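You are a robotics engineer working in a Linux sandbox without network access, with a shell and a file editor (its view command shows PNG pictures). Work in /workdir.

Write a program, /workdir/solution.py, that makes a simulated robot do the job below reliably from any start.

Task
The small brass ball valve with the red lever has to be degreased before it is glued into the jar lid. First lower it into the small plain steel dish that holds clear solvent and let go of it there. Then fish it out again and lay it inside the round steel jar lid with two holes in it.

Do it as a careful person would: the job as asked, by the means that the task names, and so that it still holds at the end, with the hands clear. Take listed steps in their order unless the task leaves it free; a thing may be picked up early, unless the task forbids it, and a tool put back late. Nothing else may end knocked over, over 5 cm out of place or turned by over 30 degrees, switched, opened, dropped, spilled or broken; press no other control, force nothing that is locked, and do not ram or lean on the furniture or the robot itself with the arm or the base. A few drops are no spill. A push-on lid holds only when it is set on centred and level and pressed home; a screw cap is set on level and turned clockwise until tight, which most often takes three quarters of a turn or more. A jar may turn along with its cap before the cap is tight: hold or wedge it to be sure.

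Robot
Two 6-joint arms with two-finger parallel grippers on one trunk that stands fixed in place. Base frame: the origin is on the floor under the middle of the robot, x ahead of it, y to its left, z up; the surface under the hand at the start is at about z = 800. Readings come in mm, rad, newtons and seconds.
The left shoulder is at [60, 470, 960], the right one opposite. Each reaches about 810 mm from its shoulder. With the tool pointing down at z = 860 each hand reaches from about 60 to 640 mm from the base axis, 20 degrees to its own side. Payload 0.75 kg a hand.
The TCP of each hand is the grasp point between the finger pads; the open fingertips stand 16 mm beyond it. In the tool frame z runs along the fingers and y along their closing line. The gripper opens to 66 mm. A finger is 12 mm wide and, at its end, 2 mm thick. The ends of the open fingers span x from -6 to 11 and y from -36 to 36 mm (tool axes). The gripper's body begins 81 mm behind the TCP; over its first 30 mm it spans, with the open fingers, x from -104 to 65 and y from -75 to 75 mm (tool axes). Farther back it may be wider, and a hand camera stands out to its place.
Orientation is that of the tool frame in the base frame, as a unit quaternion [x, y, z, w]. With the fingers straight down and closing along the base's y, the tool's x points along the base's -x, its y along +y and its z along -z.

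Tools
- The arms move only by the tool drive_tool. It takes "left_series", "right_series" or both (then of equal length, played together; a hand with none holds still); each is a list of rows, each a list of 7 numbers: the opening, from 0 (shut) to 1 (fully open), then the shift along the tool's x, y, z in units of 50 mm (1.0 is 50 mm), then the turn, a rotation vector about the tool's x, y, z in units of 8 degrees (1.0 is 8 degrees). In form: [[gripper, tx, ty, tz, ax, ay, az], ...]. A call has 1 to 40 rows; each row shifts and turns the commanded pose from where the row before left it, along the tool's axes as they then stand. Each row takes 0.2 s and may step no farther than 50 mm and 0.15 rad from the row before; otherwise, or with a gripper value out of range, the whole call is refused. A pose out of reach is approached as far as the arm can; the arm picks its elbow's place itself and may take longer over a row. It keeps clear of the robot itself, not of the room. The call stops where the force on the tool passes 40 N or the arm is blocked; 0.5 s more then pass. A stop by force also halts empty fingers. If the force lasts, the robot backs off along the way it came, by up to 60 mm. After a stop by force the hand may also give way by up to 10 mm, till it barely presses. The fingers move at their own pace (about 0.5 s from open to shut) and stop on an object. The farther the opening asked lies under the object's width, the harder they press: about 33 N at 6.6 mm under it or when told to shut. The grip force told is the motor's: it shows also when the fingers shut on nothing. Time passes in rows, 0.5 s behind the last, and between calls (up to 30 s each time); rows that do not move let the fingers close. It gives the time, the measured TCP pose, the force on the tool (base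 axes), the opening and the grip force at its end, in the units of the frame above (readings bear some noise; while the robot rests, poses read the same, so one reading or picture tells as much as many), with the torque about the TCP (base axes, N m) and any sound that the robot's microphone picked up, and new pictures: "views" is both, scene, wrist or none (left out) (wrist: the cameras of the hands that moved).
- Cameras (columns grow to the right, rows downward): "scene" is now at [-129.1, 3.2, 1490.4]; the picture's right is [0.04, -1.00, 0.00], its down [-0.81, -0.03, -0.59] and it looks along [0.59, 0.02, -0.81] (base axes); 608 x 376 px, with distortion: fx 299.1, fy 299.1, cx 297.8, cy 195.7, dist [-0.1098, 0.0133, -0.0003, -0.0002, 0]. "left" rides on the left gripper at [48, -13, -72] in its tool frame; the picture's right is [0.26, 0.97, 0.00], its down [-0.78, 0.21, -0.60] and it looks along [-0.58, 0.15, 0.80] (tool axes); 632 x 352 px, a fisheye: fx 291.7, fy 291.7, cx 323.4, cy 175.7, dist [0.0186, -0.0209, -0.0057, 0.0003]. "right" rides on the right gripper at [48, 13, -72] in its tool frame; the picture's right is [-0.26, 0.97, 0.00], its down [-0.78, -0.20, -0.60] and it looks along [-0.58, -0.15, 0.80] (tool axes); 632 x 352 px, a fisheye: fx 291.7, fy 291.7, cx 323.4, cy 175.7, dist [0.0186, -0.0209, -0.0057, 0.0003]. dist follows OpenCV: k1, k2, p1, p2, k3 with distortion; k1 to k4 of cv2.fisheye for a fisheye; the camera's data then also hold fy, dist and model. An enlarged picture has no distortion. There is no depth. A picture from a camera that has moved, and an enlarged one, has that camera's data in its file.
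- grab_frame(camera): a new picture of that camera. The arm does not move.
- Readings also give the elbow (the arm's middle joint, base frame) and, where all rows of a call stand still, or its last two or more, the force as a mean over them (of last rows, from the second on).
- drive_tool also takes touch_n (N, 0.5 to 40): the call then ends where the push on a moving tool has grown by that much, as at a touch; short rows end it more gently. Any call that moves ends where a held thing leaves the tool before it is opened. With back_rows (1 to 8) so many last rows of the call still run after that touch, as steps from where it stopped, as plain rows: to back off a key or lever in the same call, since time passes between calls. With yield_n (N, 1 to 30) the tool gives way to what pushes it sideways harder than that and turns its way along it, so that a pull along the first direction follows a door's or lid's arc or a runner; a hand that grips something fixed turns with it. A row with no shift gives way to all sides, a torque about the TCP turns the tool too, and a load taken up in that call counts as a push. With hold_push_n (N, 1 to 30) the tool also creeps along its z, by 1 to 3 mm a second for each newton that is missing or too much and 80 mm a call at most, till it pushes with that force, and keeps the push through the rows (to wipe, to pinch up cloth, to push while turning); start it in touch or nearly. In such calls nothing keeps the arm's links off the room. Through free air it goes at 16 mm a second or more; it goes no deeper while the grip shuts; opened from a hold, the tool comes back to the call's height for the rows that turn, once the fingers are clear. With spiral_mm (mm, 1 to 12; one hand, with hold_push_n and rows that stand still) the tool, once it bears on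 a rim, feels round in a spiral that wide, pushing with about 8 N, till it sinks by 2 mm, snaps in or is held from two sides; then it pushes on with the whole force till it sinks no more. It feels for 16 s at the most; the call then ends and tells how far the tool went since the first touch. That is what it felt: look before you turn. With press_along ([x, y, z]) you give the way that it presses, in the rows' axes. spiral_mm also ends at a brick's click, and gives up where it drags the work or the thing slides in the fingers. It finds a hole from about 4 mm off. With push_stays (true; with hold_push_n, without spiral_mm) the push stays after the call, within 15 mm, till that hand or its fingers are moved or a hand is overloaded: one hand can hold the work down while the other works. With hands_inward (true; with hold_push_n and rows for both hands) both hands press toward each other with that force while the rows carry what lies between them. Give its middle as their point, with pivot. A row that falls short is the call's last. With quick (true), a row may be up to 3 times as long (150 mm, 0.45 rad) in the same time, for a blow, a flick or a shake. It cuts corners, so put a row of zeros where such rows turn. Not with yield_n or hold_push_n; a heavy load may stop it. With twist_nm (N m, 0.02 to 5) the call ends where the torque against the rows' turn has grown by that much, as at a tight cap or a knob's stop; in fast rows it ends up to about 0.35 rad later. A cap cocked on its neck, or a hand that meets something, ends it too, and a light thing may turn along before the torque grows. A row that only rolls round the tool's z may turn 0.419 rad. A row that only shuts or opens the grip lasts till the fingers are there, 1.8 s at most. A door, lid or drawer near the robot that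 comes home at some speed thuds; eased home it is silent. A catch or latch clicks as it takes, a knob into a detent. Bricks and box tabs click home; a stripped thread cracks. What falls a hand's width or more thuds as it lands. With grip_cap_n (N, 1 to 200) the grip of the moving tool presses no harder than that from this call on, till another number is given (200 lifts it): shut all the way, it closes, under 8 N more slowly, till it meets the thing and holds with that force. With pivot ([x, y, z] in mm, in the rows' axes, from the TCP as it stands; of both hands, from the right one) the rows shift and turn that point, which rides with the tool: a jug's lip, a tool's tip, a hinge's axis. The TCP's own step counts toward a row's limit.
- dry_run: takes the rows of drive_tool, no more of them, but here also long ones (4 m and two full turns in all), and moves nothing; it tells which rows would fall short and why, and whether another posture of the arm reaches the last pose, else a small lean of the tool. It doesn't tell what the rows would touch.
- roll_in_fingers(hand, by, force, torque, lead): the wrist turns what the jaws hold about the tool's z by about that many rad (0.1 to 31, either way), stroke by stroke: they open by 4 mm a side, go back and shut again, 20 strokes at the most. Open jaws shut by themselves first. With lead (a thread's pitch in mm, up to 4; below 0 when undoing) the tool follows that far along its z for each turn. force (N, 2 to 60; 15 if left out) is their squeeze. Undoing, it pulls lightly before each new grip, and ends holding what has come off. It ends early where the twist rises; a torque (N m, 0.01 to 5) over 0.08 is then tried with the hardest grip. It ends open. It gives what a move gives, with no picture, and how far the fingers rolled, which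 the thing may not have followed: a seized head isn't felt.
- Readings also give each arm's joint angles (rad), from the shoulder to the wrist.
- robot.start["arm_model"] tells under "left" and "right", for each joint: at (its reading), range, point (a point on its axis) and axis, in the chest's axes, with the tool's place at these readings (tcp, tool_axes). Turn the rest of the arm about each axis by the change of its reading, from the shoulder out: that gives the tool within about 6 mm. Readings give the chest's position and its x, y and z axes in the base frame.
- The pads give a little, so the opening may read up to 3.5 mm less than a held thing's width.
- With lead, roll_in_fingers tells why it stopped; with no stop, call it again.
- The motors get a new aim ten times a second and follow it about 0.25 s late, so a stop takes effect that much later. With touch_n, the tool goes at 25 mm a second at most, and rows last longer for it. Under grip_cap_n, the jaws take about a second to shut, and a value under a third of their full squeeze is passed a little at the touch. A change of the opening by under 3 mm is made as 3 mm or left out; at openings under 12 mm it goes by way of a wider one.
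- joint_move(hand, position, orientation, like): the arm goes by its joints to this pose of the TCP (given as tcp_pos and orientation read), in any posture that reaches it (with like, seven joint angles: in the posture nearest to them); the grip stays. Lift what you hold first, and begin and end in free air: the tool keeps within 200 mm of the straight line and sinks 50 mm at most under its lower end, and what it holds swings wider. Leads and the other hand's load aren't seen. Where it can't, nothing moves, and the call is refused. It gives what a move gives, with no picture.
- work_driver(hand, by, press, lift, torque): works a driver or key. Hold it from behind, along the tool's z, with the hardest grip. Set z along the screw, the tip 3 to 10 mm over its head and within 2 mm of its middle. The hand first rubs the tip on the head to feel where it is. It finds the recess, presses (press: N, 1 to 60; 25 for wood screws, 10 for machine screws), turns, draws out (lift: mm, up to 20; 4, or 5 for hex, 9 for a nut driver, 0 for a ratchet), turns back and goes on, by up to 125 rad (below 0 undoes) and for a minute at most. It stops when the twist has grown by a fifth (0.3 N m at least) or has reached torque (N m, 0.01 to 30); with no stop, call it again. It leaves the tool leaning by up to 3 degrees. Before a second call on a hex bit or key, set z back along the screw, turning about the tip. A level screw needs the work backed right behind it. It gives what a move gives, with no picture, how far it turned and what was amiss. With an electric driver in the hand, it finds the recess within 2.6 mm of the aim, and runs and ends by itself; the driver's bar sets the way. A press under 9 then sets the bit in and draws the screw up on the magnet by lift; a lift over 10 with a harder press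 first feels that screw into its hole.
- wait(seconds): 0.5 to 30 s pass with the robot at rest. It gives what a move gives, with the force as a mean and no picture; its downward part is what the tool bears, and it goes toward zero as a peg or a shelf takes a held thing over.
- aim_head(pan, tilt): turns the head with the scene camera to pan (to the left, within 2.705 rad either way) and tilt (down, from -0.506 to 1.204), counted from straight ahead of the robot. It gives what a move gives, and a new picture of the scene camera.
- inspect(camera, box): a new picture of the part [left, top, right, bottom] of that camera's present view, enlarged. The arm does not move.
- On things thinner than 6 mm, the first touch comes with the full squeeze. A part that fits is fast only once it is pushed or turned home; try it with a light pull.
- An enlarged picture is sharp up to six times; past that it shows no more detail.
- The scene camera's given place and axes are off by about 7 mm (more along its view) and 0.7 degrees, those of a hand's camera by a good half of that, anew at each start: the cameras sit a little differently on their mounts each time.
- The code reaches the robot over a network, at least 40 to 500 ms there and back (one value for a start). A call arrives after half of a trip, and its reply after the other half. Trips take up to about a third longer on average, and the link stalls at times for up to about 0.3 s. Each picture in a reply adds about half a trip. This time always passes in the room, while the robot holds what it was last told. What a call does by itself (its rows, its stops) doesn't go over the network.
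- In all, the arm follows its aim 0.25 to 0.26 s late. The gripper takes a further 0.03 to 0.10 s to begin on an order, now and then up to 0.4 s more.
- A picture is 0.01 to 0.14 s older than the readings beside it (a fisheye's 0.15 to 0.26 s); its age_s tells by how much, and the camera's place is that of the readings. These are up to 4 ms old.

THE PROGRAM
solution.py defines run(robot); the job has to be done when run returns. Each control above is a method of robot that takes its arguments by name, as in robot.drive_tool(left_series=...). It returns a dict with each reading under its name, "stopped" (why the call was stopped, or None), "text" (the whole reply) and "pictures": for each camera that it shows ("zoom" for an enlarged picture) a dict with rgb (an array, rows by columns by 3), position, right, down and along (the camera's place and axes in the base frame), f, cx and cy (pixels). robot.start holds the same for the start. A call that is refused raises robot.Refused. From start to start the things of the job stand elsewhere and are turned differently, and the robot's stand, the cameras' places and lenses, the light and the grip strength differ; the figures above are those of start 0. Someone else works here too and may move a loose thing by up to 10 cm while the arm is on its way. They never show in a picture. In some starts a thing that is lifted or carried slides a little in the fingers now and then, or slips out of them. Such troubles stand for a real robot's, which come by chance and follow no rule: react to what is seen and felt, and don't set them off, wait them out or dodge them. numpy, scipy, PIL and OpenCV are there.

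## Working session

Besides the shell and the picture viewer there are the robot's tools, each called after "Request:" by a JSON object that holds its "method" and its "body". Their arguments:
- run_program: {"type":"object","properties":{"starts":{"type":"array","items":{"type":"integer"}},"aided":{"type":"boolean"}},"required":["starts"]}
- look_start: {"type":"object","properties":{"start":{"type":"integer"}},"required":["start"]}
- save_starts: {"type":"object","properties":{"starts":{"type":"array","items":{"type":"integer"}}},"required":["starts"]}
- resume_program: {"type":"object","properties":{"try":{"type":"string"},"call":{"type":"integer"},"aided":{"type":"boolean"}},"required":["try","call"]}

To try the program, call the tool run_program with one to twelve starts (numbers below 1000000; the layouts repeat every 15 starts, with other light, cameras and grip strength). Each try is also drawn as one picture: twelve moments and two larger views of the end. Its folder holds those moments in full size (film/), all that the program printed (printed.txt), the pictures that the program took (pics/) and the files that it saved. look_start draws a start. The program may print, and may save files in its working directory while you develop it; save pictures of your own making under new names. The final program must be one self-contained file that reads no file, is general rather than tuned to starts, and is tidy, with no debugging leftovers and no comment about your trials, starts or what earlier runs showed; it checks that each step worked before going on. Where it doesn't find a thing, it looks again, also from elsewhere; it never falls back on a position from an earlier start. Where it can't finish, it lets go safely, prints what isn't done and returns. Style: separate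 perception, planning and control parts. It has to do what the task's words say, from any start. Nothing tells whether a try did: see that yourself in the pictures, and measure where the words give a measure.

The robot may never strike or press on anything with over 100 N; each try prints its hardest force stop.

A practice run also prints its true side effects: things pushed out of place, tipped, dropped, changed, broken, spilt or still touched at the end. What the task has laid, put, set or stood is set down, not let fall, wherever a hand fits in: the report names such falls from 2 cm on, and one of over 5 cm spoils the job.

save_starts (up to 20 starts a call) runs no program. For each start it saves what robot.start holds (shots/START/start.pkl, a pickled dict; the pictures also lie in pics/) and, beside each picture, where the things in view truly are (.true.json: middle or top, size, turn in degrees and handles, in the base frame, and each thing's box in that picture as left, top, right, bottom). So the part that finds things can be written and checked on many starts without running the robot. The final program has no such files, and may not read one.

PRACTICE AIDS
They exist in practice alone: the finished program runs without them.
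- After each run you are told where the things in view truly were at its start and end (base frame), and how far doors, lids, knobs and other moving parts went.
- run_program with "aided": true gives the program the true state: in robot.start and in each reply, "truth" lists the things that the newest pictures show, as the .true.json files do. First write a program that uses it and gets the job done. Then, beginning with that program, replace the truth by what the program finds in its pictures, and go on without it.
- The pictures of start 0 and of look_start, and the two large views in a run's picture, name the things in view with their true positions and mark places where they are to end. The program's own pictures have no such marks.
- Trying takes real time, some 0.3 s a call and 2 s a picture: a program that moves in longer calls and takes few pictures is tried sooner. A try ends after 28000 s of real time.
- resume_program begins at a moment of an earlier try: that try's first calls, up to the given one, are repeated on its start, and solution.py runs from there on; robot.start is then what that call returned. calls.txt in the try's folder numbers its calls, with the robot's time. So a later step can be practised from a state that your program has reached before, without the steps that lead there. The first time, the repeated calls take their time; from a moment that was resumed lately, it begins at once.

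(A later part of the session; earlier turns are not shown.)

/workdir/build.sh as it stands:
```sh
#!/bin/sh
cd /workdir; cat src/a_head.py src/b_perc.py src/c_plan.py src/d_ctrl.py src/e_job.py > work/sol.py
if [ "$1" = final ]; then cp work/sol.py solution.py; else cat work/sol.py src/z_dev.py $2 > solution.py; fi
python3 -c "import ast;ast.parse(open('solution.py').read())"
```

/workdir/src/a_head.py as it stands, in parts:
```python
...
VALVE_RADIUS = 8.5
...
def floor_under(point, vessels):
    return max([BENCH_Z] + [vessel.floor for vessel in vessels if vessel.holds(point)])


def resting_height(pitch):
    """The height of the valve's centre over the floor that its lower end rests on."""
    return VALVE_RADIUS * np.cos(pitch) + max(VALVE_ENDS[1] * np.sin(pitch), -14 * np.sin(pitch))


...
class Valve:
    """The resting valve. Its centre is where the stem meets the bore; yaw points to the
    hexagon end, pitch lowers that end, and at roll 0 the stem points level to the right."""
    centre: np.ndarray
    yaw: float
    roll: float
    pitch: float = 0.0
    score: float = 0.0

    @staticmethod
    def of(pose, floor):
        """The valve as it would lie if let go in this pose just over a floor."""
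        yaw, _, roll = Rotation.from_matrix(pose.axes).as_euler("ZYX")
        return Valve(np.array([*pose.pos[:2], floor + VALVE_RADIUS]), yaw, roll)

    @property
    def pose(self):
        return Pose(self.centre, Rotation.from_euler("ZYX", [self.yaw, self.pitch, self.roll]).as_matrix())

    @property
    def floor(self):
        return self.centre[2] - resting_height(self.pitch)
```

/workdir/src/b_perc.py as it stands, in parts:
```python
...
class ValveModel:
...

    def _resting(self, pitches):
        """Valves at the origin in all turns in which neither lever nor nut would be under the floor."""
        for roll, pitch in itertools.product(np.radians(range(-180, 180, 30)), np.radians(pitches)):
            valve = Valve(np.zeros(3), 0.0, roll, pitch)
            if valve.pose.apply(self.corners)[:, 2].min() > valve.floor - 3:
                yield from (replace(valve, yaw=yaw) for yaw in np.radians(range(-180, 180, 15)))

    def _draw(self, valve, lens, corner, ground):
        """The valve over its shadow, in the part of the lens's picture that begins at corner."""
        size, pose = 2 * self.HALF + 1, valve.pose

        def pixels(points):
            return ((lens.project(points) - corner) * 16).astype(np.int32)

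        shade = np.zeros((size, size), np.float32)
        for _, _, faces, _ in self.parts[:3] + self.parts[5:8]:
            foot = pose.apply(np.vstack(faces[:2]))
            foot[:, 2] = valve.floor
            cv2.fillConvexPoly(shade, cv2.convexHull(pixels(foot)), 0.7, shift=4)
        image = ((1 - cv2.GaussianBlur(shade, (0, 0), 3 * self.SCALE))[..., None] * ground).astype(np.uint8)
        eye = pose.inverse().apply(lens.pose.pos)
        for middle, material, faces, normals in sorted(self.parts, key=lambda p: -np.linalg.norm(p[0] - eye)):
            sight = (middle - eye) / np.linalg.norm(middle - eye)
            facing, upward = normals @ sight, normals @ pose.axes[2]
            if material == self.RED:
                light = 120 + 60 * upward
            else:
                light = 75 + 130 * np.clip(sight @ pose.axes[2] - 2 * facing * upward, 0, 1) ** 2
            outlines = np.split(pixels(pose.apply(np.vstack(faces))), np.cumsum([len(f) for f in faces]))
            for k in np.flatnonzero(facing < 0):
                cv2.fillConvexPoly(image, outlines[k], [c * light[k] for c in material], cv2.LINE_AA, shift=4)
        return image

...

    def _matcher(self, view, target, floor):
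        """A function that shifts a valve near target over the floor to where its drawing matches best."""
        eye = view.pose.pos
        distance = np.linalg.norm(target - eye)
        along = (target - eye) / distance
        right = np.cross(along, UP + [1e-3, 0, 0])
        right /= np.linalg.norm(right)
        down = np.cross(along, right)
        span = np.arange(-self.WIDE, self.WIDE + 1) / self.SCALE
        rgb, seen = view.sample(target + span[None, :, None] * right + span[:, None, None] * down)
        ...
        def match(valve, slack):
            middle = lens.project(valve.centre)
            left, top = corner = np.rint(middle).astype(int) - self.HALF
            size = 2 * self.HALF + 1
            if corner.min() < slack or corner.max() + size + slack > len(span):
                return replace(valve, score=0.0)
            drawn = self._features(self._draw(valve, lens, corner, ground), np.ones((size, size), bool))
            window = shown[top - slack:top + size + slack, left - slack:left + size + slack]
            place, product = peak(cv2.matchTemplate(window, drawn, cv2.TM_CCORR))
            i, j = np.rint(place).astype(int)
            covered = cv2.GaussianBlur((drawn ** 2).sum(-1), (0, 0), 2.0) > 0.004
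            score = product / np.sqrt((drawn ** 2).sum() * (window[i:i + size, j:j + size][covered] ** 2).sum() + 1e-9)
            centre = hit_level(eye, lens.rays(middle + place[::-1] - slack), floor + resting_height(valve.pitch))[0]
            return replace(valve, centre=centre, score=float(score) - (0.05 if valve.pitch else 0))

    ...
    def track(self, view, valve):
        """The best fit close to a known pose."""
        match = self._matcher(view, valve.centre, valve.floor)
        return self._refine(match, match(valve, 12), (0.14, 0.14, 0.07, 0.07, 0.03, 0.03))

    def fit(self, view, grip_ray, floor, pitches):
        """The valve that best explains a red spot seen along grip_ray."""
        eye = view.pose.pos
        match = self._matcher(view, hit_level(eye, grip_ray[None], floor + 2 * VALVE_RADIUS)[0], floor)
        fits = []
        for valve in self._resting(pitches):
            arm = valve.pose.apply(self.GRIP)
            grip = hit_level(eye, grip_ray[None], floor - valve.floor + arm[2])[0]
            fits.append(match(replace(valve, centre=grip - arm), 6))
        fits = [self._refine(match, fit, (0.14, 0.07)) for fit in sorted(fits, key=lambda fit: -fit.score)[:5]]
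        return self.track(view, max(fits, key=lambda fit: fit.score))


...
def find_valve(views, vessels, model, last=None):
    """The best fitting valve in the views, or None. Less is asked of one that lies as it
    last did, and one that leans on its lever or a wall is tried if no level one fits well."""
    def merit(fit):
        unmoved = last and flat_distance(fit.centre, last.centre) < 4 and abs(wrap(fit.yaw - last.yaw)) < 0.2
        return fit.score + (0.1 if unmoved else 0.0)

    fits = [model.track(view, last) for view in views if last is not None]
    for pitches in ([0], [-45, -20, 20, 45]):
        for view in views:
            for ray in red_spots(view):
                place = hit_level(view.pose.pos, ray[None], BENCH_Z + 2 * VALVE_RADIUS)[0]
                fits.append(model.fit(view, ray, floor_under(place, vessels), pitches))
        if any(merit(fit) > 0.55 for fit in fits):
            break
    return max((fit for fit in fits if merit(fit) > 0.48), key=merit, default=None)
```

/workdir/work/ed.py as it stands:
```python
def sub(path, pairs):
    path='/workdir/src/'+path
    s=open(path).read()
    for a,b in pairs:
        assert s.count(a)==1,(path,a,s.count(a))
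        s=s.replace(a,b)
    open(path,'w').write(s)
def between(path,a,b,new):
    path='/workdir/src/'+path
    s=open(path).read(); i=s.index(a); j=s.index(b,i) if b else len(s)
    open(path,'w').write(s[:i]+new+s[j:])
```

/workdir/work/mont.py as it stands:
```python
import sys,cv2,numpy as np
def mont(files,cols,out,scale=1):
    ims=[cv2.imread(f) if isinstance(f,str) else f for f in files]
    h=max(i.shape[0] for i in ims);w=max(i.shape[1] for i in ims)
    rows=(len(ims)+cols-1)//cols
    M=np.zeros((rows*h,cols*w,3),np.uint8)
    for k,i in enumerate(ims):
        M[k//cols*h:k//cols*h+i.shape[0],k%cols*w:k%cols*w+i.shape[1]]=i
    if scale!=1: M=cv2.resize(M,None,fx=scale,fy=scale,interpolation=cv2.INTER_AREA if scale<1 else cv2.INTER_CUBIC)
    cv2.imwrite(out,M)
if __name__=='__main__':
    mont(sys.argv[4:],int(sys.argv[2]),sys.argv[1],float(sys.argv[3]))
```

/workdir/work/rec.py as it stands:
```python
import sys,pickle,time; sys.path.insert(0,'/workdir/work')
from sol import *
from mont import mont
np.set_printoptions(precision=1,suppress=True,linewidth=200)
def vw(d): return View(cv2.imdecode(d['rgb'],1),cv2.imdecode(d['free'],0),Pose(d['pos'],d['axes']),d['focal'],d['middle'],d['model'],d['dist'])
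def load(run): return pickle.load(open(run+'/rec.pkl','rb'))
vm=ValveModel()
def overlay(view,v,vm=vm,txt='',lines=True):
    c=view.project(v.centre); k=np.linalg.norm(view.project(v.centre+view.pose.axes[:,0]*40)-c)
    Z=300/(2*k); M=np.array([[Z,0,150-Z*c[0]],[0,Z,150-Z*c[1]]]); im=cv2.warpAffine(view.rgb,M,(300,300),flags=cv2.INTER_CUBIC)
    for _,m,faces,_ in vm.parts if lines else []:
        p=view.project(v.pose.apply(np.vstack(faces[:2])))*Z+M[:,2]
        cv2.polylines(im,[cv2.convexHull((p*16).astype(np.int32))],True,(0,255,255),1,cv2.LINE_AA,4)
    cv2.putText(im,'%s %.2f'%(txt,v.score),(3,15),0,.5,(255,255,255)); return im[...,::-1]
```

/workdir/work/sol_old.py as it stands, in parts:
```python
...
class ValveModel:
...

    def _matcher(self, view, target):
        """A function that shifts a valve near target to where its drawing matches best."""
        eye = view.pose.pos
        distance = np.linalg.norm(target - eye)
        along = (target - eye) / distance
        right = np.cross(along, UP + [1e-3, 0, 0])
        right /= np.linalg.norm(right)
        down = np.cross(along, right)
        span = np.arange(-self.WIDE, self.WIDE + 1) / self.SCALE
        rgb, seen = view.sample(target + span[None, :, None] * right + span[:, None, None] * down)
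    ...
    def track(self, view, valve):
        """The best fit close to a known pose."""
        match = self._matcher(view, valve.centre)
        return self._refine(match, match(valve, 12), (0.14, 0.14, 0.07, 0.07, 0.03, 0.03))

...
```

```bash
cd /workdir && cat src/c_plan.py src/d_ctrl.py
```

```text
# ------------------------------------------------------------------ planning

TIP_CLEARANCE = 2.2         # of the fingertips over the floor while they grip
WALL_CLEARANCE = 7.0


@dataclass(frozen=True)
class Stance:
    """A pose of the hand, given by the point between its fingertips, the heading
    towards which the fingers lean, and that lean; with the gap of the open fingers."""
    tip: np.ndarray
    yaw: float
    lean: float
    gap: float

    @property
    def pose(self):
        axes = turn(UP * self.yaw) @ turn([0, -self.lean, 0]) @ np.diag([-1.0, 1.0, -1.0])
        return Pose(self.tip - TIP_Z * axes[:, 2], axes)

    @property
    def height(self):
        return self.tip[2] - BENCH_Z

    def at_height(self, height):
        """The stance moved along its fingers till their tips are that high over the bench."""
        along = self.pose.axes[:, 2]
        return replace(self, tip=self.tip + along * (height - self.height) / along[2])

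    def in_line_with(self, other):
        """Whether the other stance is reached by a move along the fingers, or nearly."""
        return (flat_distance(self.at_height(other.height).tip, other.tip) < 13
                and abs(wrap(self.yaw - other.yaw)) < 0.3 and abs(self.lean - other.lean) < 0.2)


@dataclass(frozen=True)
class Grasp:
    """A stance to grip in, the width to expect, and the gripped valve in the tool frame."""
    stance: Stance
    width: float
    held: Pose


@functools.lru_cache(8)
def hand_outline(gap):
    """Points along the fingers' edges, across their gap, and on the camera and the body, in the tool frame."""
    edges = [np.linspace(block[:4], block[4:], 12).reshape(-1, 3) for block in finger_blocks(gap)]
    between = [(x, y, z) for x in (-TIP_HALF_WIDTH, TIP_HALF_WIDTH) for z in (0, TIP_Z)
               for y in np.linspace(-gap / 2, gap / 2, 30)]
    camera = [(x, y, z) for x, z in ((42, -80), (48, -76), (54, -72), (60, -78), (65, -84), (-104, -81))
              for y in range(-26, 27, 13)]
    rail = [(x, y, -73) for x in (-25, 16) for y in range(-76, 77, 8)]
    return np.vstack(edges + [between, camera, rail])


def crowding(points, vessels):
    """By how much the points come nearer to a vessel's wall than they should; infinite where they touch."""
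    over = np.maximum(points[:, 2] - BENCH_Z - RIM_HEIGHT, 0)
    room = min(np.hypot(flat_distance(points, vessel.centre) - vessel.radius, over).min() for vessel in vessels)
    return max(WALL_CLEARANCE - room, 0.0) if room > 1.5 else np.inf


def hindrance(stance, vessels, strain, *load):
    """The cost of a stance for the arm's reach and for the room round the hand and its load."""
    cost = strain(stance)
    if cost < np.inf:
        cost += 2.5 * crowding(stance.pose.apply(np.vstack([hand_outline(stance.gap), *load])), vessels)
    return cost


def cheapest(options, extra_cost):
    """The best of the (cost, option) pairs, once a costly-to-reckon extra is added."""
    best, least = None, np.inf
    for cost, option in sorted(options, key=lambda pair: pair[0]):
        if cost >= least:
            break
        total = cost + extra_cost(option)
        if total < least:
            best, least = option, total
    return best


def pointing_at(place, yaw, height, gap, strain):
    """The most upright stance at that height whose fingers point at the place, or None."""
    stances = [Stance(place, yaw, lean, gap).at_height(height) for lean in np.radians(np.arange(15, 56, 5))]
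    return cheapest([(4 * stance.lean, stance) for stance in stances], strain)


def plan_grasp(valve, vessels, strain, best_lean, under_way=None):
    """Grips across body and stem, which puts no turning load on the lever; failing
    that, end to end. The hand keeps near best_lean, and to the stance that it is
    under way to, as far as its reach and the walls allow. None if no grasp is free."""
    along = heading(valve.yaw)
    right = np.cross(along, UP)
    nut = STEM_LENGTH * np.cos(valve.roll)
    sides = [-VALVE_RADIUS, VALVE_RADIUS, nut + 4 * np.sign(nut) * abs(np.sin(valve.roll))]
    across = (valve.centre + along + right * (min(sides) + max(sides)) / 2, np.ptp(sides))
    endwise = (valve.centre + along * np.mean(VALVE_ENDS) - right * np.sign(nut), np.ptp(VALVE_ENDS))
    floor = floor_under(valve.centre, vessels)
    options = []
    for quarter in range(4):
        middle, width = endwise if quarter % 2 else across
        square = valve.yaw + quarter * np.pi / 2
        over_lever = quarter % 2 and heading(square) @ right * nut < 0
        for skew, lean, slack, short in itertools.product(
                np.radians([0, 4, -4, 8, -8, 12, -12, 20, -20, 30, -30]),
                np.radians([*range(-25, 5, 5), *range(5, 60, 2)]), (20, 11), (0, 3)):
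            cost = ((skew / 0.2) ** 2 + max(lean - 0.65, 0) / 0.12 + 3 * abs(lean - best_lean) + 3 * (lean < 0)
                    + (20 - slack) / 5 + 2 * short + 5 * (quarter % 2) + 6 * over_lever)
            options.append((cost, (middle, width, wrap(square + skew), skew, lean, slack, short)))

    def stance_of(option):
        middle, width, yaw, _, lean, slack, short = option
        rise = TIP_CLEARANCE + TIP_HALF_WIDTH * abs(np.sin(lean))
        tip = middle + heading(yaw) * ((VALVE_RADIUS - rise) * np.tan(lean) - short * np.sign(lean))
        return Stance(np.array([tip[0], tip[1], floor + rise]), yaw, lean, width + slack)

    def extra_cost(option):
        stance = stance_of(option)
        detour = under_way is not None and not under_way.in_line_with(stance)
        return hindrance(stance, vessels, strain) + 3 * detour

    best = cheapest(options, extra_cost)
    if best is None:
        return None
    middle, width, _, skew, *_ = best
    squared = replace(valve, centre=middle + turn(UP * skew) @ (valve.centre - middle), yaw=valve.yaw + skew)
    return Grasp(stance_of(best), width, stance_of(best).pose.inverse().then(squared.pose))


def plan_release(grasp, valve_corners, target, vessels, strain):
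    """The stance in which the held valve rests on the target's floor, near its middle."""
    body = grasp.held.apply(valve_corners)
    gap = grasp.width + 16
    outline = np.vstack([hand_outline(gap), body])
    options = [(abs(swing) + abs(ease) / 0.08 + abs(ahead) / 12, (swing, ease, ahead))
               for swing, ease, ahead in itertools.product(
                   np.radians(np.arange(-120, 121, 10)), np.radians(np.arange(-40, 57, 2.0)), (0, 10, -12, -24))
               if grasp.stance.lean + ease >= min(grasp.stance.lean, 0)]

    def stance_of(option):
        swing, ease, ahead = option
        stance = Stance(np.zeros(3), wrap(grasp.stance.yaw + swing), grasp.stance.lean + ease, gap)
        points = stance.pose.apply(body)
        tip = target.centre + heading(stance.yaw) * ahead - (points.min(0) + points.max(0)) / 2
        lowest = stance.pose.apply(outline)[:, 2].min()
        return replace(stance, tip=np.array([tip[0], tip[1], target.floor - lowest]))

    best = cheapest(options, lambda option: hindrance(stance_of(option), vessels, strain, body))
    if best is None:
        raise Trouble("the place for the valve is out of reach")
    return stance_of(best)


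# ------------------------------------------------------------------- control

class Arm:
    """One arm, moved in the bench frame by way of what its camera last told of it."""

    def __init__(self, robot, side):
        self.robot, self.side, self.reading = robot, side, robot.start
        model = robot.start["arm_model"][side]
        _, shoulder, _, elbow, _, wrist, _ = np.array(model["point"], float)
        self.shoulder = shoulder + robot.start["chest position"]
        self.span = np.linalg.norm(elbow - shoulder) + np.linalg.norm(wrist - elbow)
        self.hand_length = np.linalg.norm(wrist - model["tcp"])
        self.command = self.read_pose
        self.gap_command = self.gap
        self.offset, self.skew = np.zeros(3), np.eye(3)
        self.mount = self.read_pose.inverse().then(View.of(robot.start["pictures"][side]).pose)

    @property
    def read_pose(self):
        return Pose(np.array(self.reading[self.side + "_tcp_pos"], float),
                    Rotation.from_quat(self.reading[self.side + "_orientation"]).as_matrix())

    @property
    def tool(self):
        """The best estimate of the tool's true pose."""
        read = self.read_pose
        return Pose(read.pos + self.offset, self.skew @ read.axes)

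    @property
    def gap(self):
        return self.reading[self.side + "_finger_gap"]

    @property
    def stance(self):
        tool = self.tool
        yaw = np.arctan2(-tool.axes[0, 1], tool.axes[1, 1])
        lean = np.arctan2(tool.axes[:, 2] @ heading(yaw), -tool.axes[2, 2])
        return Stance(tool.apply([0, 0, TIP_Z]), yaw, lean, self.gap)

    @property
    def height(self):
        return self.stance.height

    def bearing(self, point):
        return np.arctan2(point[1] - self.shoulder[1], point[0] - self.shoulder[0])

    def as_read(self, pose):
        return Pose(pose.pos - self.offset, self.skew.T @ pose.axes)

    def wrist(self, pose):
        return pose.apply([0, 0, -self.hand_length])

    def strain(self, stance):
        """A cost that grows as the elbow straightens, like friction and sag; infinite out of reach."""
        wrist = self.wrist(self.as_read(stance.pose))
        reserve = self.span - np.linalg.norm(wrist - self.shoulder)
        if reserve < 8 or flat_distance(wrist, self.shoulder) < 190 or abs(wrap(stance.yaw - self.bearing(wrist))) > 2:
            return np.inf
        return max(34 - reserve, 0) / 5

    def correct(self, camera_pose):
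        """Learns the readings' error from the true pose of the hand camera."""
        true, read = camera_pose.then(self.mount.inverse()), self.read_pose
        self.offset, self.skew = true.pos - read.pos, true.axes @ read.axes.T

    def _play(self, rows, picture=False):
        """Plays rows; False if they were stopped, which leaves the command at the reading."""
        for first in range(0, len(rows), 40):
            last = first + 40 >= len(rows)
            self.reading = self.robot.drive_tool(**{self.side + "_series": rows[first:first + 40]},
                                                 views="wrist" if picture and last else "none")
            if self.reading["stopped"]:
                self.command = self.read_pose
                return False
        return True

    def _still(self, gap):
        return [float(np.clip(gap / FULL_GAP, 0, 1)), 0.0, 0.0, 0.0, 0.0, 0.0, 0.0]

    def drive(self, command, step, picture=False):
        """Takes the command along a straight line, easing in and out, at step mm a row."""
        start, shift = self.command, command.pos - self.command.pos
        swing = rotvec(start.axes.T @ command.axes)
        count = int(np.ceil(max(np.linalg.norm(shift) / step, np.linalg.norm(swing) / 0.08, 1)))
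        marks = (1 - np.cos(np.linspace(0, np.pi, count + 1))) / 2
        rows = [[self._still(self.gap_command)[0],
                 *(shift * (b - a) @ start.axes @ turn(swing * a) / 50).tolist(),
                 *(swing * (b - a) / np.radians(8)).tolist()] for a, b in zip(marks, marks[1:])]
        self.command = command
        return self._play(rows + [self._still(self.gap_command)] * (2 if picture else 1), picture)

    def move(self, stance, step=18, picture=False):
        return self.drive(self.as_read(stance.pose), step, picture)

    def rise(self, height):
        """Draws the hand back along its fingers till their tips are that high over the bench.

        The shoulder sticks longest, so it is set going alone first; else the
        fingertips would drag over the floor."""
        start = self.height
        for _ in range(6):
            if self.height > min(start + 4, height - 3):
                break
            swing = turn(0.025 * np.cross(heading(self.bearing(self.wrist(self.command))), UP))
            self.drive(Pose(self.shoulder - swing @ self.shoulder, swing).then(self.command), 6)
        for _ in range(5):
            if self.height > height - 3:
                return
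            along = self.command.axes[:, 2]
            self.drive(self.command.shifted(along * (height - self.height) / along[2]), 10)
        raise Trouble("the hand does not come up")

    def lower(self, stance):
        """Ends a descent at a stance, or where the hand comes to rest on something
        before it. Returns by how much it stays too high."""
        lag = self.command.pos - self.read_pose.pos
        free = self.drive(self.as_read(stance.at_height(stance.height + 1).pose).shifted(lag), 4)
        for _ in range(4):
            before = self.height
            step = min(before - stance.height, 3.5)
            if not free or step < 1.2:
                break
            free = self.drive(self.command.shifted(-UP * step), 4) and before - self.height > 0.3 * step
        return self.height - stance.height

    def set_gap(self, gap, stages=1):
        gaps = np.linspace(self.gap, gap, stages + 1)[1:]
        self.gap_command = gap
        self._play([self._still(stage) for stage in gaps] + [self._still(gap)] * 2)

    def wait(self, seconds):
        self.reading = self.robot.wait(seconds=seconds)

    def view(self, box=None):
        """The hand camera's present picture, or an enlarged part, posed in the bench frame."""
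        if box is not None:
            picture = self.robot.inspect(camera=self.side, box=box)["pictures"]["zoom"]
        else:
            picture = (self.reading.get("pictures") or {}).get(self.side)
            picture = picture or self.robot.grab_frame(camera=self.side)["pictures"][self.side]
        view = View.of(picture)
        axes = self.skew @ view.pose.axes
        return replace(view, pose=Pose(self.tool.apply(self.mount.pos), axes))

    def park(self):
        """Takes the hand up and aside, out of the scene camera's way."""
        aside = self.shoulder + [240, np.sign(self.shoulder[1]) * 50, 125]
        for _ in range(3):
            if np.linalg.norm(self.stance.tip - aside) < 40:
                return
            self.rise(90)
            self.move(Stance(aside, 0.0, 0.0, FULL_GAP), step=28)


class Head:
    """The scene camera, which looks at the bench in enlarged tiles."""
    TILE = np.array([0.40, 0.25])   # in focal lengths

    def __init__(self, robot):
        self.robot = robot
        self.tilt_error = np.eye(3)
        self.wide = None

    def aim(self, pan, tilt):
        self.wide = View.of(self.robot.aim_head(pan=pan, tilt=tilt)["pictures"]["scene"])

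    def levelled(self, view):
        return replace(view, pose=Pose(view.pose.pos, self.tilt_error @ view.pose.axes))

    def tiles(self, x_range, y_range):
        """Enlarged views that cover this part of the bench."""
        pixels = self.wide.project(level_grid(np.linspace(*x_range, 25), np.linspace(*y_range, 25), BENCH_Z))
        size, limit = self.TILE * self.wide.focal, np.array(self.wide.rgb.shape[1::-1])
        pixels = np.clip(pixels.reshape(-1, 2), 1, limit - 1)
        low = np.minimum(pixels.min(0), limit - size)
        spare = np.maximum(pixels.max(0) - low - size, 0)
        counts = np.ceil(spare / (0.88 * size)).astype(int) + 1
        views = []
        for corner in itertools.product(*(np.linspace(a, a + b, n) for a, b, n in zip(low, spare, counts))):
            if ((pixels >= corner) & (pixels <= corner + size)).all(1).sum() > 12:
                box = [int(v) for v in (*corner, *(corner + size))]
                views.append(self.levelled(View.of(self.robot.inspect(camera="scene", box=box)["pictures"]["zoom"])))
        return views
```

```bash
cd /workdir && cat src/e_job.py src/z_dev.py; cat work/x_drop.py; cat work/ed.py
```

```text
# ------------------------------------------------------------------- the job

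class Job:
    # Heights of the fingertips over the bench.
    CARRY = 76              # asked for between places; the hand may sag to HOVER
    HOVER = 48              # clear of the rims
    LOADED_HOVER = 53       # with the valve clear of them, too
    NEAR = 21               # for a second look on the way down
    MOVED_AT_MOST = 125     # how far a vessel is looked for round its last place
    SOAK_SECONDS = 5
    DRIP_SECONDS = 2

    def __init__(self, robot):
        self.robot = robot
        self.arms = [Arm(robot, side) for side in ("left", "right")]
        self.head = Head(robot)
        self.model = ValveModel()
        self.bench = None
        self.vessels = {}
        self.valve = None
        self.grasp = None

    # looking

    def survey(self):
        """Finds the things, picks the arm, and calibrates both cameras against each other."""
        for arm in self.arms:
            arm.park()
        for pan, tilt in ((0.0, 0.87), (0.2, 0.8), (-0.2, 0.95)):
            self.head.aim(pan, tilt)
            views = self.head.tiles(WORK_X, WORK_Y)
            self.vessels = find_vessels(views)
            if len(self.vessels) == 2:
                break
        else:
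            raise Trouble("the dish and the lid were not both found")
        self.valve = find_valve(views, self.vessels.values(), self.model)
        places = [thing.centre for thing in (*self.vessels.values(), self.valve) if thing]
        self.arm = min(self.arms, key=lambda arm: flat_distance(places, arm.shoulder).max())
        self.bench = BenchMap(views)
        self.calibrate(places[-1])

    def note_things(self, views):
        """Updates the vessels and the valve from the scene camera's views."""
        for name in self.vessels:
            self.spot_vessel(name, views, self.MOVED_AT_MOST)
        self.valve = find_valve(views, self.vessels.values(), self.model)

    def level_map(self, view):
        """Corrects the scene camera's tilt, and the map with it, by a hand camera's view."""
        located = self.bench.locate(view, (42, 10, 4))
        if located is None:
            return False
        self.head.tilt_error = self.bench.scene_tilt(located)
        self.bench = BenchMap([self.head.levelled(tile) for tile in self.bench.views])
        self.vessels.update(find_vessels(self.bench.views))
        self.valve = find_valve(self.bench.views, self.vessels.values(), self.model)
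        return True

    def calibrate(self, towards):
        """Holds the hand over bare bench till the map is level and two measures of its camera agree."""
        arm, mounts, level = self.arm, [], False
        yaw = arm.bearing(towards)
        fingertips = np.array([[0, side * FULL_GAP / 2, TIP_Z] for side in (-1, 1)])
        for swing, (distance, height) in itertools.product((0, -0.2, 0.2, -0.4), ((440, 130), (490, 100))):
            tip = arm.shoulder * [1, 1, 0] + distance * heading(yaw + swing) + UP * (BENCH_Z + height)
            stance = Stance(tip, yaw / 2, 0.1, FULL_GAP)
            eye = stance.pose.apply(arm.mount.pos)
            behind = hit_level(eye, stance.pose.apply(fingertips) - eye, BENCH_Z + RIM_HEIGHT / 2)
            if any(vessel.holds(behind, -30).any() for vessel in self.vessels.values()):
                continue
            arm.move(stance, step=25, picture=True)
            view = self.hand_view()
            level = level or self.level_map(view)
            pixels = view.project(arm.tool.apply(fingertips))
            zoom = arm.view([int(v) for v in (*(pixels.min(0) - 48), *(pixels.max(0) + 48))])
            mount = camera_mount(zoom, arm.tool, arm.gap)
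            if mount is None:
                continue
            if level and any(np.linalg.norm(mount.pos - other) < 1.2 for other in mounts):
                arm.mount = Pose(mount.pos, arm.mount.axes)
                self.look()
                return
            mounts.append(mount.pos)
        raise Trouble("the hand camera could not be calibrated")

    def hand_view(self):
        """The hand camera's view, with the fingers and what they hold masked."""
        blocks = finger_blocks(self.arm.gap)
        if self.holding():
            blocks.append(self.grasp.held.apply(self.model.box))
        return self.arm.view().without([self.arm.tool.apply(block) for block in blocks])

    def look(self):
        """The hand camera's view; corrects the arm's pose by it where enough bench shows."""
        view = self.hand_view()
        located = self.bench.locate(view) or self.bench.locate(view, (42, 10, 4))
        if located is None:
            return view
        self.arm.correct(located.pose)
        return located

    def spot_vessel(self, name, views, reach):
        """Updates a vessel from the views; False if it does not show within reach of its last place."""
        found = refind_vessel(views, self.vessels[name], reach)
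        if found is not None:
            self.vessels[name] = found
        return found is not None

    def spot_valve(self, view):
        """Updates the valve, and any vessel close to it, from a hand camera's view."""
        for name, vessel in self.vessels.items():
            if vessel.holds(self.arm.stance.tip, -40):
                self.spot_vessel(name, [view], self.MOVED_AT_MOST)
        self.valve = find_valve([view], self.vessels.values(), self.model, self.valve)
        return self.valve is not None

    def lookouts(self, place):
        """Takes the hand to several points of view on a place, and yields its camera's views."""
        arm = self.arm
        for swing in (0.0, 0.9, -0.9):
            stance = pointing_at(place, arm.bearing(place) + swing, 95, arm.gap_command, arm.strain)
            if stance is not None and self.go(stance):
                yield self.look()

    def search_valve(self):
        """Looks for the valve with the scene camera and the arm aside, then with the hand's camera."""
        places = [self.arm.stance.at_height(0).tip]
        self.arm.park()
        self.note_things(self.head.tiles(WORK_X, WORK_Y))
        if self.valve is not None:
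            return
        places += [vessel.centre for vessel in self.vessels.values()]
        places += [np.array([x, y, BENCH_Z]) for x in (620, 420) for y in (250, 50, -150)]
        if not any(self.spot_valve(view) for place in places for view in self.lookouts(place)):
            raise Trouble("the valve was not found")

    def search_vessel(self, name):
        """Looks for a vessel with the scene camera, then from elsewhere, then with the arm aside."""
        last = self.vessels[name]
        span = np.array([-1, 1]) * (last.radius + self.MOVED_AT_MOST)

        def sights():
            yield self.head.tiles(last.centre[0] + span, last.centre[1] + span)
            for view in self.lookouts(last.centre):
                yield [view]
            self.arm.park()
            yield self.head.tiles(WORK_X, WORK_Y)

        if not any(self.spot_vessel(name, views, self.MOVED_AT_MOST) for views in sights()):
            raise Trouble(f"the {name} was not found again")

    # handling

    def holding(self):
        return self.grasp is not None and self.arm.gap > 9

    def lies_in(self, name):
        return self.valve is not None and self.vessels[name].holds(self.valve.centre, VALVE_RADIUS / 2)

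    def go(self, stance):
        """Goes to a stance, over the rims unless it lies straight ahead; False if stopped."""
        arm = self.arm
        if not arm.stance.in_line_with(stance):
            arm.rise(self.LOADED_HOVER if self.holding() else self.HOVER)
            if not arm.move(stance.at_height(max(self.CARRY, stance.height))):
                return False
        return arm.move(stance, step=8, picture=True)

    def reach_for_valve(self, best_lean):
        """Brings the open fingers down round the valve, looking on the way.
        Returns the grasp, or None if things are not as planned."""
        arm = self.arm
        grasp = plan_grasp(self.valve, self.vessels.values(), arm.strain, best_lean)
        for height in (self.HOVER, self.NEAR):
            if grasp is None:
                break
            aim = grasp.stance.at_height(height)
            arm.gap_command = aim.gap
            if not (self.go(aim) and self.spot_valve(self.look())):
                return None
            grasp = plan_grasp(self.valve, self.vessels.values(), arm.strain, best_lean, aim)
            if grasp is not None and not aim.in_line_with(grasp.stance):
                return None
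        planned, self.valve = self.valve, None
        if grasp is None:
            return None
        arm.gap_command = grasp.stance.gap
        if arm.lower(grasp.stance) > 3.0:
            return None
        self.valve = find_valve([self.look()], self.vessels.values(), self.model, planned)
        moved = (self.valve or planned).centre - planned.centre
        miss = (grasp.stance.tip + moved - arm.stance.tip) @ arm.tool.axes
        return grasp if abs(miss[0]) < 3.5 and abs(miss[1]) < 7 else None

    def pick(self, target):
        """Grips and lifts the valve, leaning as the hand will have to at the target."""
        arm = self.arm
        there = pointing_at(target.centre, arm.bearing(target.centre), 0, FULL_GAP, arm.strain)
        if there is None:
            raise Trouble("the place for the valve is out of reach")
        for _ in range(8):
            if self.valve is None:
                self.search_valve()
            grasp = self.reach_for_valve(there.lean)
            if grasp is not None:
                arm.set_gap(0, stages=5)
                if -6.5 < arm.gap - grasp.width < 3.5:
                    self.grasp, self.valve = grasp, None
                    arm.rise(self.LOADED_HOVER)
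                    return
                arm.set_gap(grasp.stance.gap, stages=3)
            arm.rise(self.HOVER)
        raise Trouble("the valve could not be gripped")

    def reach_into(self, name):
        """Brings the held valve down to a vessel's floor, looking on the way.
        Returns the stance there, or None if things are not as planned."""
        arm = self.arm
        place = plan_release(self.grasp, self.model.corners, self.vessels[name], self.vessels.values(), arm.strain)
        for height in (self.LOADED_HOVER, self.NEAR):
            aim = place.at_height(height)
            if not (self.go(aim) and self.holding()):
                return None
            if not self.spot_vessel(name, [self.look()], self.MOVED_AT_MOST):
                arm.rise(self.HOVER)
                self.search_vessel(name)
                return None
            place = plan_release(self.grasp, self.model.corners, self.vessels[name], self.vessels.values(), arm.strain)
            if not aim.in_line_with(place):
                return None
        return place if arm.lower(place) < 12 and self.holding() else None

    def set_down(self, name):
        """Lowers the held valve into a vessel and lets go; False if it was lost on the way."""
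        arm = self.arm
        for _ in range(6):
            if not self.holding():
                print("The valve has slipped out of the fingers; picking it up again.")
                self.grasp = None
                arm.set_gap(0.7 * FULL_GAP, stages=3)
                return False
            place = self.reach_into(name)
            if place is not None:
                self.valve = Valve.of(arm.tool.then(self.grasp.held), self.vessels[name].floor)
                self.grasp = None
                arm.set_gap(place.gap, stages=3)
                return True
        raise Trouble(f"the valve could not be lowered into the {name}")

    def transfer(self, name):
        """Takes the valve from where it lies to a vessel, till it is seen to lie in there."""
        arm = self.arm
        for _ in range(6):
            self.pick(self.vessels[name])
            if self.vessels["dish"].holds(arm.stance.tip):
                arm.wait(self.DRIP_SECONDS)
            laid = self.set_down(name)
            arm.rise(self.HOVER)
            if not self.spot_valve(self.look()):
                self.search_valve()
            if laid and self.lies_in(name):
                return
        raise Trouble(f"the valve did not stay in the {name}")

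    def degrease(self):
        self.transfer("dish")
        self.arm.wait(self.SOAK_SECONDS)

    def lay_in_lid(self):
        """Ends once the valve is seen in the lid after the hand has been away."""
        for _ in range(3):
            self.transfer("lid")
            self.search_valve()
            if self.lies_in("lid"):
                return
        raise Trouble("the valve did not stay in the lid")

    def withdraw(self):
        """Puts what is still held back where it was taken, and takes the hand away."""
        arm = self.arm
        if self.holding():
            self.go(self.grasp.stance.at_height(self.NEAR))
            arm.lower(self.grasp.stance)
            arm.set_gap(self.grasp.stance.gap, stages=3)
            self.grasp = None
        arm.park()


def run(robot):
    job = Job(robot)
    steps = [("find the valve, the dish and the lid", job.survey),
             ("lower the valve into the solvent", job.degrease),
             ("lay it in the lid", job.lay_in_lid)]
    try:
        while steps:
            steps[0][1]()
            steps.pop(0)
        print("Done: the valve has been in the solvent and lies in the lid.")
    except (Trouble, robot.Refused) as reason:
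        print(f"Not done: {'; '.join(name for name, _ in steps)} ({reason}).")
    try:
        job.withdraw()
    except (Trouble, robot.Refused) as reason:
        print(f"Not done: take the hand away ({reason}).")


# ---- development recorder
import pickle as _pk, functools as _ft, time as _time
np.set_printoptions(precision=1, suppress=True, linewidth=220)
_LOG = []; _REC = []; _J = [None]; _N = [0]
def _say(*a): _LOG.append(' '.join(str(x) for x in a))
def _vs(v): return v and '%s yaw %.0f roll %.0f pitch %.0f score %.2f' % (v.centre, np.degrees(v.yaw), np.degrees(v.roll), np.degrees(v.pitch), v.score)
def _ss(s): return s and '%s yaw %.0f lean %.0f gap %.1f' % (s.tip, np.degrees(s.yaw), np.degrees(s.lean), s.gap)
def _vd(v): return dict(rgb=cv2.imencode('.png', v.rgb)[1], free=cv2.imencode('.png', v.free)[1], pos=v.pose.pos, axes=v.pose.axes, focal=v.focal, middle=v.middle, model=v.model, dist=v.dist)
def _hook(owner, name, after, before=None):
    f = getattr(owner, name) if owner else globals()[name]
    @_ft.wraps(f)
    def g(*a, **k):
        if before: before(*a, **k)
        r = f(*a, **k)
        if after: after(r, *a, **k)
        return r
    if owner: setattr(owner, name, g)
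    else: globals()[name] = g
def _played(r, arm, rows, *a, **k):
    rd = arm.reading
    _say('  #%d t=%.0f' % (_N[0], rd['clock']), arm.side[0], len(rows), 'tip', _ss(arm.stance), 'lag', arm.command.pos - arm.read_pose.pos, 'F', np.round(rd[arm.side + '_force']), 'grip', rd[arm.side + '_grip_force'], rd['stopped'] or '', *[l for l in rd['text'].split('\n') if any(w in l for w in ('sound', 'heard', 'short', 'microphone'))])
_hook(Arm, '_play', _played)
_hook(Arm, 'correct', lambda r, arm, c: _say('    correct', arm.offset, np.degrees(rotvec(arm.skew)), 'tip', _ss(arm.stance)))
_hook(BenchMap, 'locate', lambda r, *a, **k: r is None and _say('    LOCATE FAILED'))
_hook(None, 'camera_mount', lambda r, *a: _say('    mount', r and r.pos))
def _fv(r, views, ves, model, *a, **k):
    _say('    find_valve', len(views), _vs(r)); _REC.append(dict(kind='valve', n=_N[0], views=[_vd(v) for v in views], vessels=[(v.centre, v.radius, v.floor) for v in ves], last=a and a[0] and (a[0].centre, a[0].yaw, a[0].roll, a[0].pitch), res=r and (r.centre, r.yaw, r.roll, r.pitch, r.score)))
_hook(None, 'find_valve', _fv)
_hook(None, 'find_vessels', lambda r, v: _say('    vessels', {k: (x.centre[:2], round(float(x.radius), 1)) for k, x in r.items()}))
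def _rv(r, views, last, reach, *a, **k):
    _say('    refind', len(views), reach, last.centre[:2], '->', r and r.centre[:2], r and np.round(np.array(fit_rim(views, r, 3)[1:]) * 100)); _REC.append(dict(kind='vessel', n=_N[0], views=[_vd(v) for v in views], last=(last.centre, last.radius), reach=reach, res=r and r.centre))
_hook(None, 'refind_vessel', _rv)
def _lk(r, job, *a, **k):
    t = job.arm.tool; _REC.append(dict(kind='look', n=_N[0], views=[_vd(r)], tool=(t.pos, t.axes), gap=job.arm.gap, held=job.grasp and (job.grasp.held.pos, job.grasp.held.axes)))
_hook(Job, 'look', _lk)
_hook(None, 'plan_grasp', lambda r, *a: _say('    plan_grasp', r and _ss(r.stance), r and 'w %.1f' % r.width))
_hook(None, 'plan_release', lambda r, *a: _say('    plan_release', _ss(r)))
for _m in ('survey', 'pick', 'set_down', 'search_valve', 'search_vessel', 'withdraw'):
    _hook(Job, _m, None, (lambda m: lambda job, *a: _say('==', m, *[x for x in a if isinstance(x, str)]))(_m))
class _Counting:
    def __init__(s, robot): s._r = robot; s.start = robot.start; s.Refused = robot.Refused
    def __getattr__(s, n):
        f = getattr(s._r, n)
        def g(**k): _N[0] += 1; return f(**k)
        return g
_run = run
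def run(robot):
    try: _run(_Counting(robot))
    finally:
        open('dev.txt', 'w').write('\n'.join(_LOG) + '\n'); _pk.dump(_REC, open('rec.pkl', 'wb'))


# ---- drops
SEED=0; _rng=[None]; _todo=set(); _state={}
def _before_set(job,name): _state['name']=name; _state['job']=job
_hook(Job,'set_down',None,_before_set)
_play0=Arm._play
def _play1(arm,rows,picture=False):
    job=_state.get('job')
    if job and job.holding() and _state['name'] in _todo and len(rows)>=9:
        _todo.discard(_state['name']); k=int(_rng[0].integers(1,len(rows)-1)); rows=[list(r) for r in rows]+[arm._still(0)]*5
        for r in rows[k:k+4]: r[0]=0.5
        _say('!! drop at row',k,'of',len(rows)-5)
    return _play0(arm,rows,picture)
Arm._play=_play1
_run2=run
def run(robot):
    _rng[0]=np.random.default_rng(int(abs(sum(robot.start['left_tcp_pos'])+sum(robot.start['right_tcp_pos']))*10)+SEED); _todo.update(['dish','lid'])
    _run2(robot)
def sub(path, pairs):
    path='/workdir/src/'+path
    s=open(path).read()
    for a,b in pairs:
        assert s.count(a)==1,(path,a,s.count(a))
        s=s.replace(a,b)
    open(path,'w').write(s)
def between(path,a,b,new):
    path='/workdir/src/'+path
    s=open(path).read(); i=s.index(a); j=s.index(b,i) if b else len(s)
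    open(path,'w').write(s[:i]+new+s[j:])
```

```bash
cd /workdir && grep -h "short" runs/018_start13/dev.txt | cut -c1-420 | head -5; sed -n 225,245p src/b_perc.py; cat work/t14.py; ls runs | tail -30
```

```text
  #80 t=182 l 17 tip [549.5 -53.3 895.3] yaw -50 lean 50 gap 46.0 lag [ -5.6 -13.   -0.3] F [-19.  21.   0.] grip 0.1  left hand out of reach, approached as far as the arm can: row 15 (row 15: joint 4, 6 at its end (1 is at the shoulder); short by 8.0 mm and 0.035 rad)
  #82 t=185 l 21 tip [493.4  76.9 874.3] yaw -44 lean 34 gap 46.0 lag [-92.2 182.1  23. ] F [ 14. -14.  -4.] grip 0.1  left hand out of reach, approached as far as the arm can: row 9 (row 9: joint 4, 6 at its end (1 is at the shoulder); short by 8.0 mm and 0.035 rad)
  #84 t=189 l 13 tip [492.8  80.  874.7] yaw -45 lean 34 gap 46.0 lag [-94.4 153.5  22.4] F [ 2. -3. -7.] grip 0.0  left hand out of reach, approached as far as the arm can: row 2 (row 2: joint 4, 6 at its end (1 is at the shoulder); short by 3.0 mm and 0.052 rad)
  #90 t=204 l 13 tip [338.3   0.7 856.5] yaw -80 lean 32 gap 46.0 lag [56.  40.4 40.6] F [ 11. -15.  -5.] grip 0.1  left hand out of reach, approached as far as the arm can: row 8 (row 8: joint 4 at its end (1 is at the shoulder); short by 5.0 mm and 0.122 rad)
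  #97 t=220 l 14 tip [183.4  -0.5 844.4] yaw -131 lean 43 gap 45.2 lag [  86.1 -138.9   48.5] F [  9. -15.  -4.] grip 0.1  left hand out of reach, approached as far as the arm can: row 5 (row 5: the arm would meet the robot's body; short by 12.0 mm and 0.105 rad)
        edges[fresh] = np.maximum(yellower, 0.15 * darker * facing)[fresh]
        in_sight |= fresh
    return edges, in_sight


def fit_rim(views, guess, size_slack):
    """Fits the most complete circle of edges near a guess.

    Returns the vessel, the share of its rim that is in sight, and the share of
    that part at which the edge is there."""
    angles = np.linspace(0, 2 * np.pi, 120, endpoint=False)
    spokes = np.stack([np.cos(angles), np.sin(angles), 0 * angles], -1)
    radii = guess.radius + np.arange(-28, 28.1, 0.5)
    edges, in_sight = rim_edges(views, guess.centre + UP * RIM_HEIGHT + spokes[:, None] * radii[:, None], spokes)
    shifts = np.array(list(itertools.product(range(-12, 13), range(-12, 13), range(-size_slack, size_slack + 1))))
    circles = np.searchsorted(radii, guess.radius + shifts[:, :2] @ spokes[:, :2].T + shifts[:, 2:])
    each = np.arange(len(spokes))
    best = circles[np.clip(edges, 0, 0.2)[each, circles].sum(1).argmax()]
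    in_sight = in_sight[each, best]
    edges *= np.abs(radii - radii[best, None]) < 3
    edge = in_sight & (edges.max(1) > 0.07)
import sys; sys.path.insert(0,'work')
from rec import *
from multiprocessing import Pool
def f(a):
    run,lo,hi=a; ims=[]
    for r in load('runs/'+run):
        if r['kind']!='valve' or not lo<=r['n']<=hi or len(ims)>=6: continue
        views=[vw(d) for d in r['views']]; t=time.time(); v=find_valve(views,[Vessel(*x) for x in r['vessels']],vm)
        print(run,r['n'],len(views),v and (v.centre,np.degrees([v.yaw,v.roll,v.pitch]),round(v.score,2)),'%.1fs'%(time.time()-t),flush=True)
        if v:
            view=min(views,key=lambda w:np.abs(w.project(v.centre)/w.rgb.shape[1::-1]-.5).max())
            ims.append(np.ascontiguousarray(overlay(view,v,txt=run[4:]+' %d'%r['n'])))
    return ims+[np.zeros((300,300,3),np.uint8)]*(6-len(ims))
with Pool(2) as p: mont(sum(p.map(f,[('018_start13',30,60),('018_start5',78,116),('018_start1',85,110),('018_start1',120,150)],1),[]),6,'work/m.png')
016_start4
016_start5
016_start6
016_start7
016_start8
016_start9
017_start0
017_start1
017_start10
017_start14
017_start2
017_start3
017_start4
017_start5
017_start6
017_start7
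017_start8
017_start9
018_start0
018_start1
018_start11
018_start12
018_start13
018_start14
018_start15
018_start16
018_start17
018_start5
018_start6
018_start8
```

```bash
cd /workdir && cat work/rec.py work/summ.py; grep -l "out of reach" runs/01*/dev.txt; cat runs/018_start13/calls.txt | sed -n 1,5p | cut -c1-300
```

```text
import sys,pickle,time; sys.path.insert(0,'/workdir/work')
from sol import *
from mont import mont
np.set_printoptions(precision=1,suppress=True,linewidth=200)
def vw(d): return View(cv2.imdecode(d['rgb'],1),cv2.imdecode(d['free'],0),Pose(d['pos'],d['axes']),d['focal'],d['middle'],d['model'],d['dist'])
def load(run): return pickle.load(open(run+'/rec.pkl','rb'))
vm=ValveModel()
def overlay(view,v,vm=vm,txt='',lines=True):
    c=view.project(v.centre); k=np.linalg.norm(view.project(v.centre+view.pose.axes[:,0]*40)-c)
    Z=300/(2*k); M=np.array([[Z,0,150-Z*c[0]],[0,Z,150-Z*c[1]]]); im=cv2.warpAffine(view.rgb,M,(300,300),flags=cv2.INTER_CUBIC)
    for _,m,faces,_ in vm.parts if lines else []:
        p=view.project(v.pose.apply(np.vstack(faces[:2])))*Z+M[:,2]
        cv2.polylines(im,[cv2.convexHull((p*16).astype(np.int32))],True,(0,255,255),1,cv2.LINE_AA,4)
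    cv2.putText(im,'%s %.2f'%(txt,v.score),(3,15),0,.5,(255,255,255)); return im[...,::-1]
import sys,re,numpy as np
for run in sys.argv[1:]:
    L=open(run+'/dev.txt').read().split('\n')
    mounts=[l.split('mount')[1].strip() for l in L if 'mount' in l]
    sc=[float(l.split('score')[1]) for l in L if 'score' in l]
    F=[np.linalg.norm(np.array(re.search(r' F \[(.*?)\]',l).group(1).split(),float)) for l in L if ' F [' in l]
    ref=[l for l in L if 'refind 12' in l]
    seq=' '.join(l[3:].replace('search_','S').replace('set_down ','>') for l in L if l.startswith('=='))
    g=[l for l in L if 'plan_grasp' in l]; rl=[l for l in L if 'plan_release' in l]
    ln=lambda l:re.search(r'yaw (\S+) lean (\S+)',l).groups()
    def xy(l):
        m=re.search(r'-> \[(.*?)\]',l); return np.array(m.group(1).split(),float) if m else np.full(2,np.nan)
    mv=[round(float(np.linalg.norm(xy(ref[i])-xy(ref[-2+i]))),1) for i in (0,1)] if len(ref)>=4 else None
    print(run[5:],'|',seq,'| mountNone',mounts.count('None'),'of',len(mounts),'minscore',min(sc,default=0),'Vnone',sum('find_valve' in l and 'None' in l for l in L),'Rnone',sum('refind' in l and 'None' in l for l in L),'locfail',sum('LOCATE' in l for l in L)//2,'Fmax %.0f'%max(F),'stops',sum('stopped' in l for l in L),'moved',mv, g and ln(g[0]), rl and (ln(rl[0]),ln(rl[-1])))
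runs/018_start1/dev.txt
runs/018_start13/dev.txt
1 3.2 s drive_tool
2 7.5 s drive_tool
3 8.9 s aim_head
4 8.9 s inspect
5 9.0 s inspect
```

```bash
cd /workdir && cp -r src work/src_pitch1 && cat > work/e1.py <<'EOF'
import sys; sys.path.insert(0,'/workdir/work')
from ed import *
between('a_head.py','def resting_height','@dataclass(frozen=True)\nclass Valve:','')
sub('a_head.py',[('''    roll: float
    pitch: float = 0.0
    score: float = 0.0
''','''    roll: float
    pitch: float
    floor: float
    score: float = 0.0
'''),('floor + VALVE_RADIUS]), yaw, roll)','floor + VALVE_RADIUS]), yaw, roll, 0.0, floor)'),
('''
    @property
    def floor(self):
        return self.centre[2] - resting_height(self.pitch)
''','')])
between('b_perc.py','    def _resting(self','    def _draw(self','''    def _height(self, valve):
        """How high the valve's centre is when it rests on a floor, turned as it is."""
        return max(VALVE_RADIUS, -(self.corners @ valve.pose.axes[2]).min() - 3)

    def _turns(self, floor, leaning):
        """Valves at the origin in all turns in which they lie flat, or in all others."""
        for roll, pitch in itertools.product(np.radians(range(-180, 180, 30)), np.radians([-45, -20, 0, 20, 45])):
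            valve = Valve(np.zeros(3), 0.0, roll, pitch, floor)
            if leaning == (pitch != 0 or self._height(valve) > VALVE_RADIUS):
                yield from (replace(valve, yaw=yaw) for yaw in np.radians(range(-180, 180, 15)))

''')
sub('b_perc.py',[('''    def _matcher(self, view, target, floor):
        """A function that shifts a valve near target over the floor to where its drawing matches best."""''',
'''    def _matcher(self, view, target):
        """A function that shifts a valve near target over its floor to where its drawing matches best."""'''),
('floor + resting_height(valve.pitch))[0]','valve.floor + self._height(valve))[0]'),
('self._matcher(view, valve.centre, valve.floor)','self._matcher(view, valve.centre)'),
('def fit(self, view, grip_ray, floor, pitches):','def fit(self, view, grip_ray, floor, leaning):'),
('floor + 2 * VALVE_RADIUS)[0], floor)','floor + 2 * VALVE_RADIUS)[0])'),
('self._resting(pitches)','self._turns(floor, leaning)'),
('floor - valve.floor + arm[2])[0]','floor + self._height(valve) + arm[2])[0]'),
('for pitches in ([0], [-45, -20, 20, 45]):','for leaning in (False, True):'),
('floor_under(place, vessels), pitches))','floor_under(place, vessels), leaning))'),
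])
EOF
python3 work/e1.py && ./build.sh && time python3 work/t14.py
```

```text
018_start13 33 1 (array([342.3, 209.8, 821.8]), array([-11. ,  -3.4,  45. ]), 0.49) 8.4s
018_start5 89 12 (array([483. , 127.4, 814.4]), array([-114.7,   39.5,    0. ]), 0.53) 16.9s
018_start5 91 1 (array([484.2, 131.5, 813. ]), array([-117. ,   30.1,    0. ]), 0.51) 8.3s
018_start5 93 1 (array([475.8, 117.1, 813.5]), array([-117. ,   30. ,  -17.7]), 0.52) 8.5s
018_start5 95 1 (array([450.8,  67. , 822.1]), array([ 80.7, 135.4,   0. ]), 0.54) 8.5s
018_start13 49 12 None 42.3s
018_start5 111 12 (array([483. , 127.4, 814.4]), array([-114.7,   39.5,    0. ]), 0.52) 17.0s
018_start13 51 1 (array([343.4, 209.7, 822.7]), array([-15.,   0.,  53.]), 0.61) 8.6s
018_start5 113 1 None 8.6s
018_start13 53 1 (array([340.6, 210.9, 821.7]), array([-6.3,  2.6, 45. ]), 0.52) 8.9s
018_start5 115 1 (array([445.7,  69.6, 821.9]), array([ 69.7, 141.4,   0. ]), 0.52) 8.7s
018_start13 55 1 None 9.0s
018_start13 57 1 (array([341.7, 209.5, 821.6]), array([-11.,   0.,  45.]), 0.6) 9.0s
018_start13 59 1 (array([340.8, 210.6, 821.6]), array([-7.,  0., 45.]), 0.49) 8.9s
018_start1 124 1 None 9.0s
018_start1 100 12 None 35.6s
018_start1 102 1 None 0.0s
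018_start1 104 1 (array([252.7, -47.7, 808.5]), array([ 154., -156.,    0.]), 0.52) 9.2s
018_start1 106 1 (array([253.5, -47.7, 808.5]), array([ 161., -162.,    0.]), 0.5) 9.1s
018_start1 107 1 None 9.3s
018_start1 139 12 None 44.9s
018_start1 141 1 None 0.0s
018_start1 110 1 None 9.3s
018_start1 143 1 None 8.8s
018_start1 145 1 None 0.0s
018_start1 147 1 None 0.0s
018_start1 149 1 None 8.7s
real	2m47.344s
user	5m14.623s
sys	0m0.608s
```

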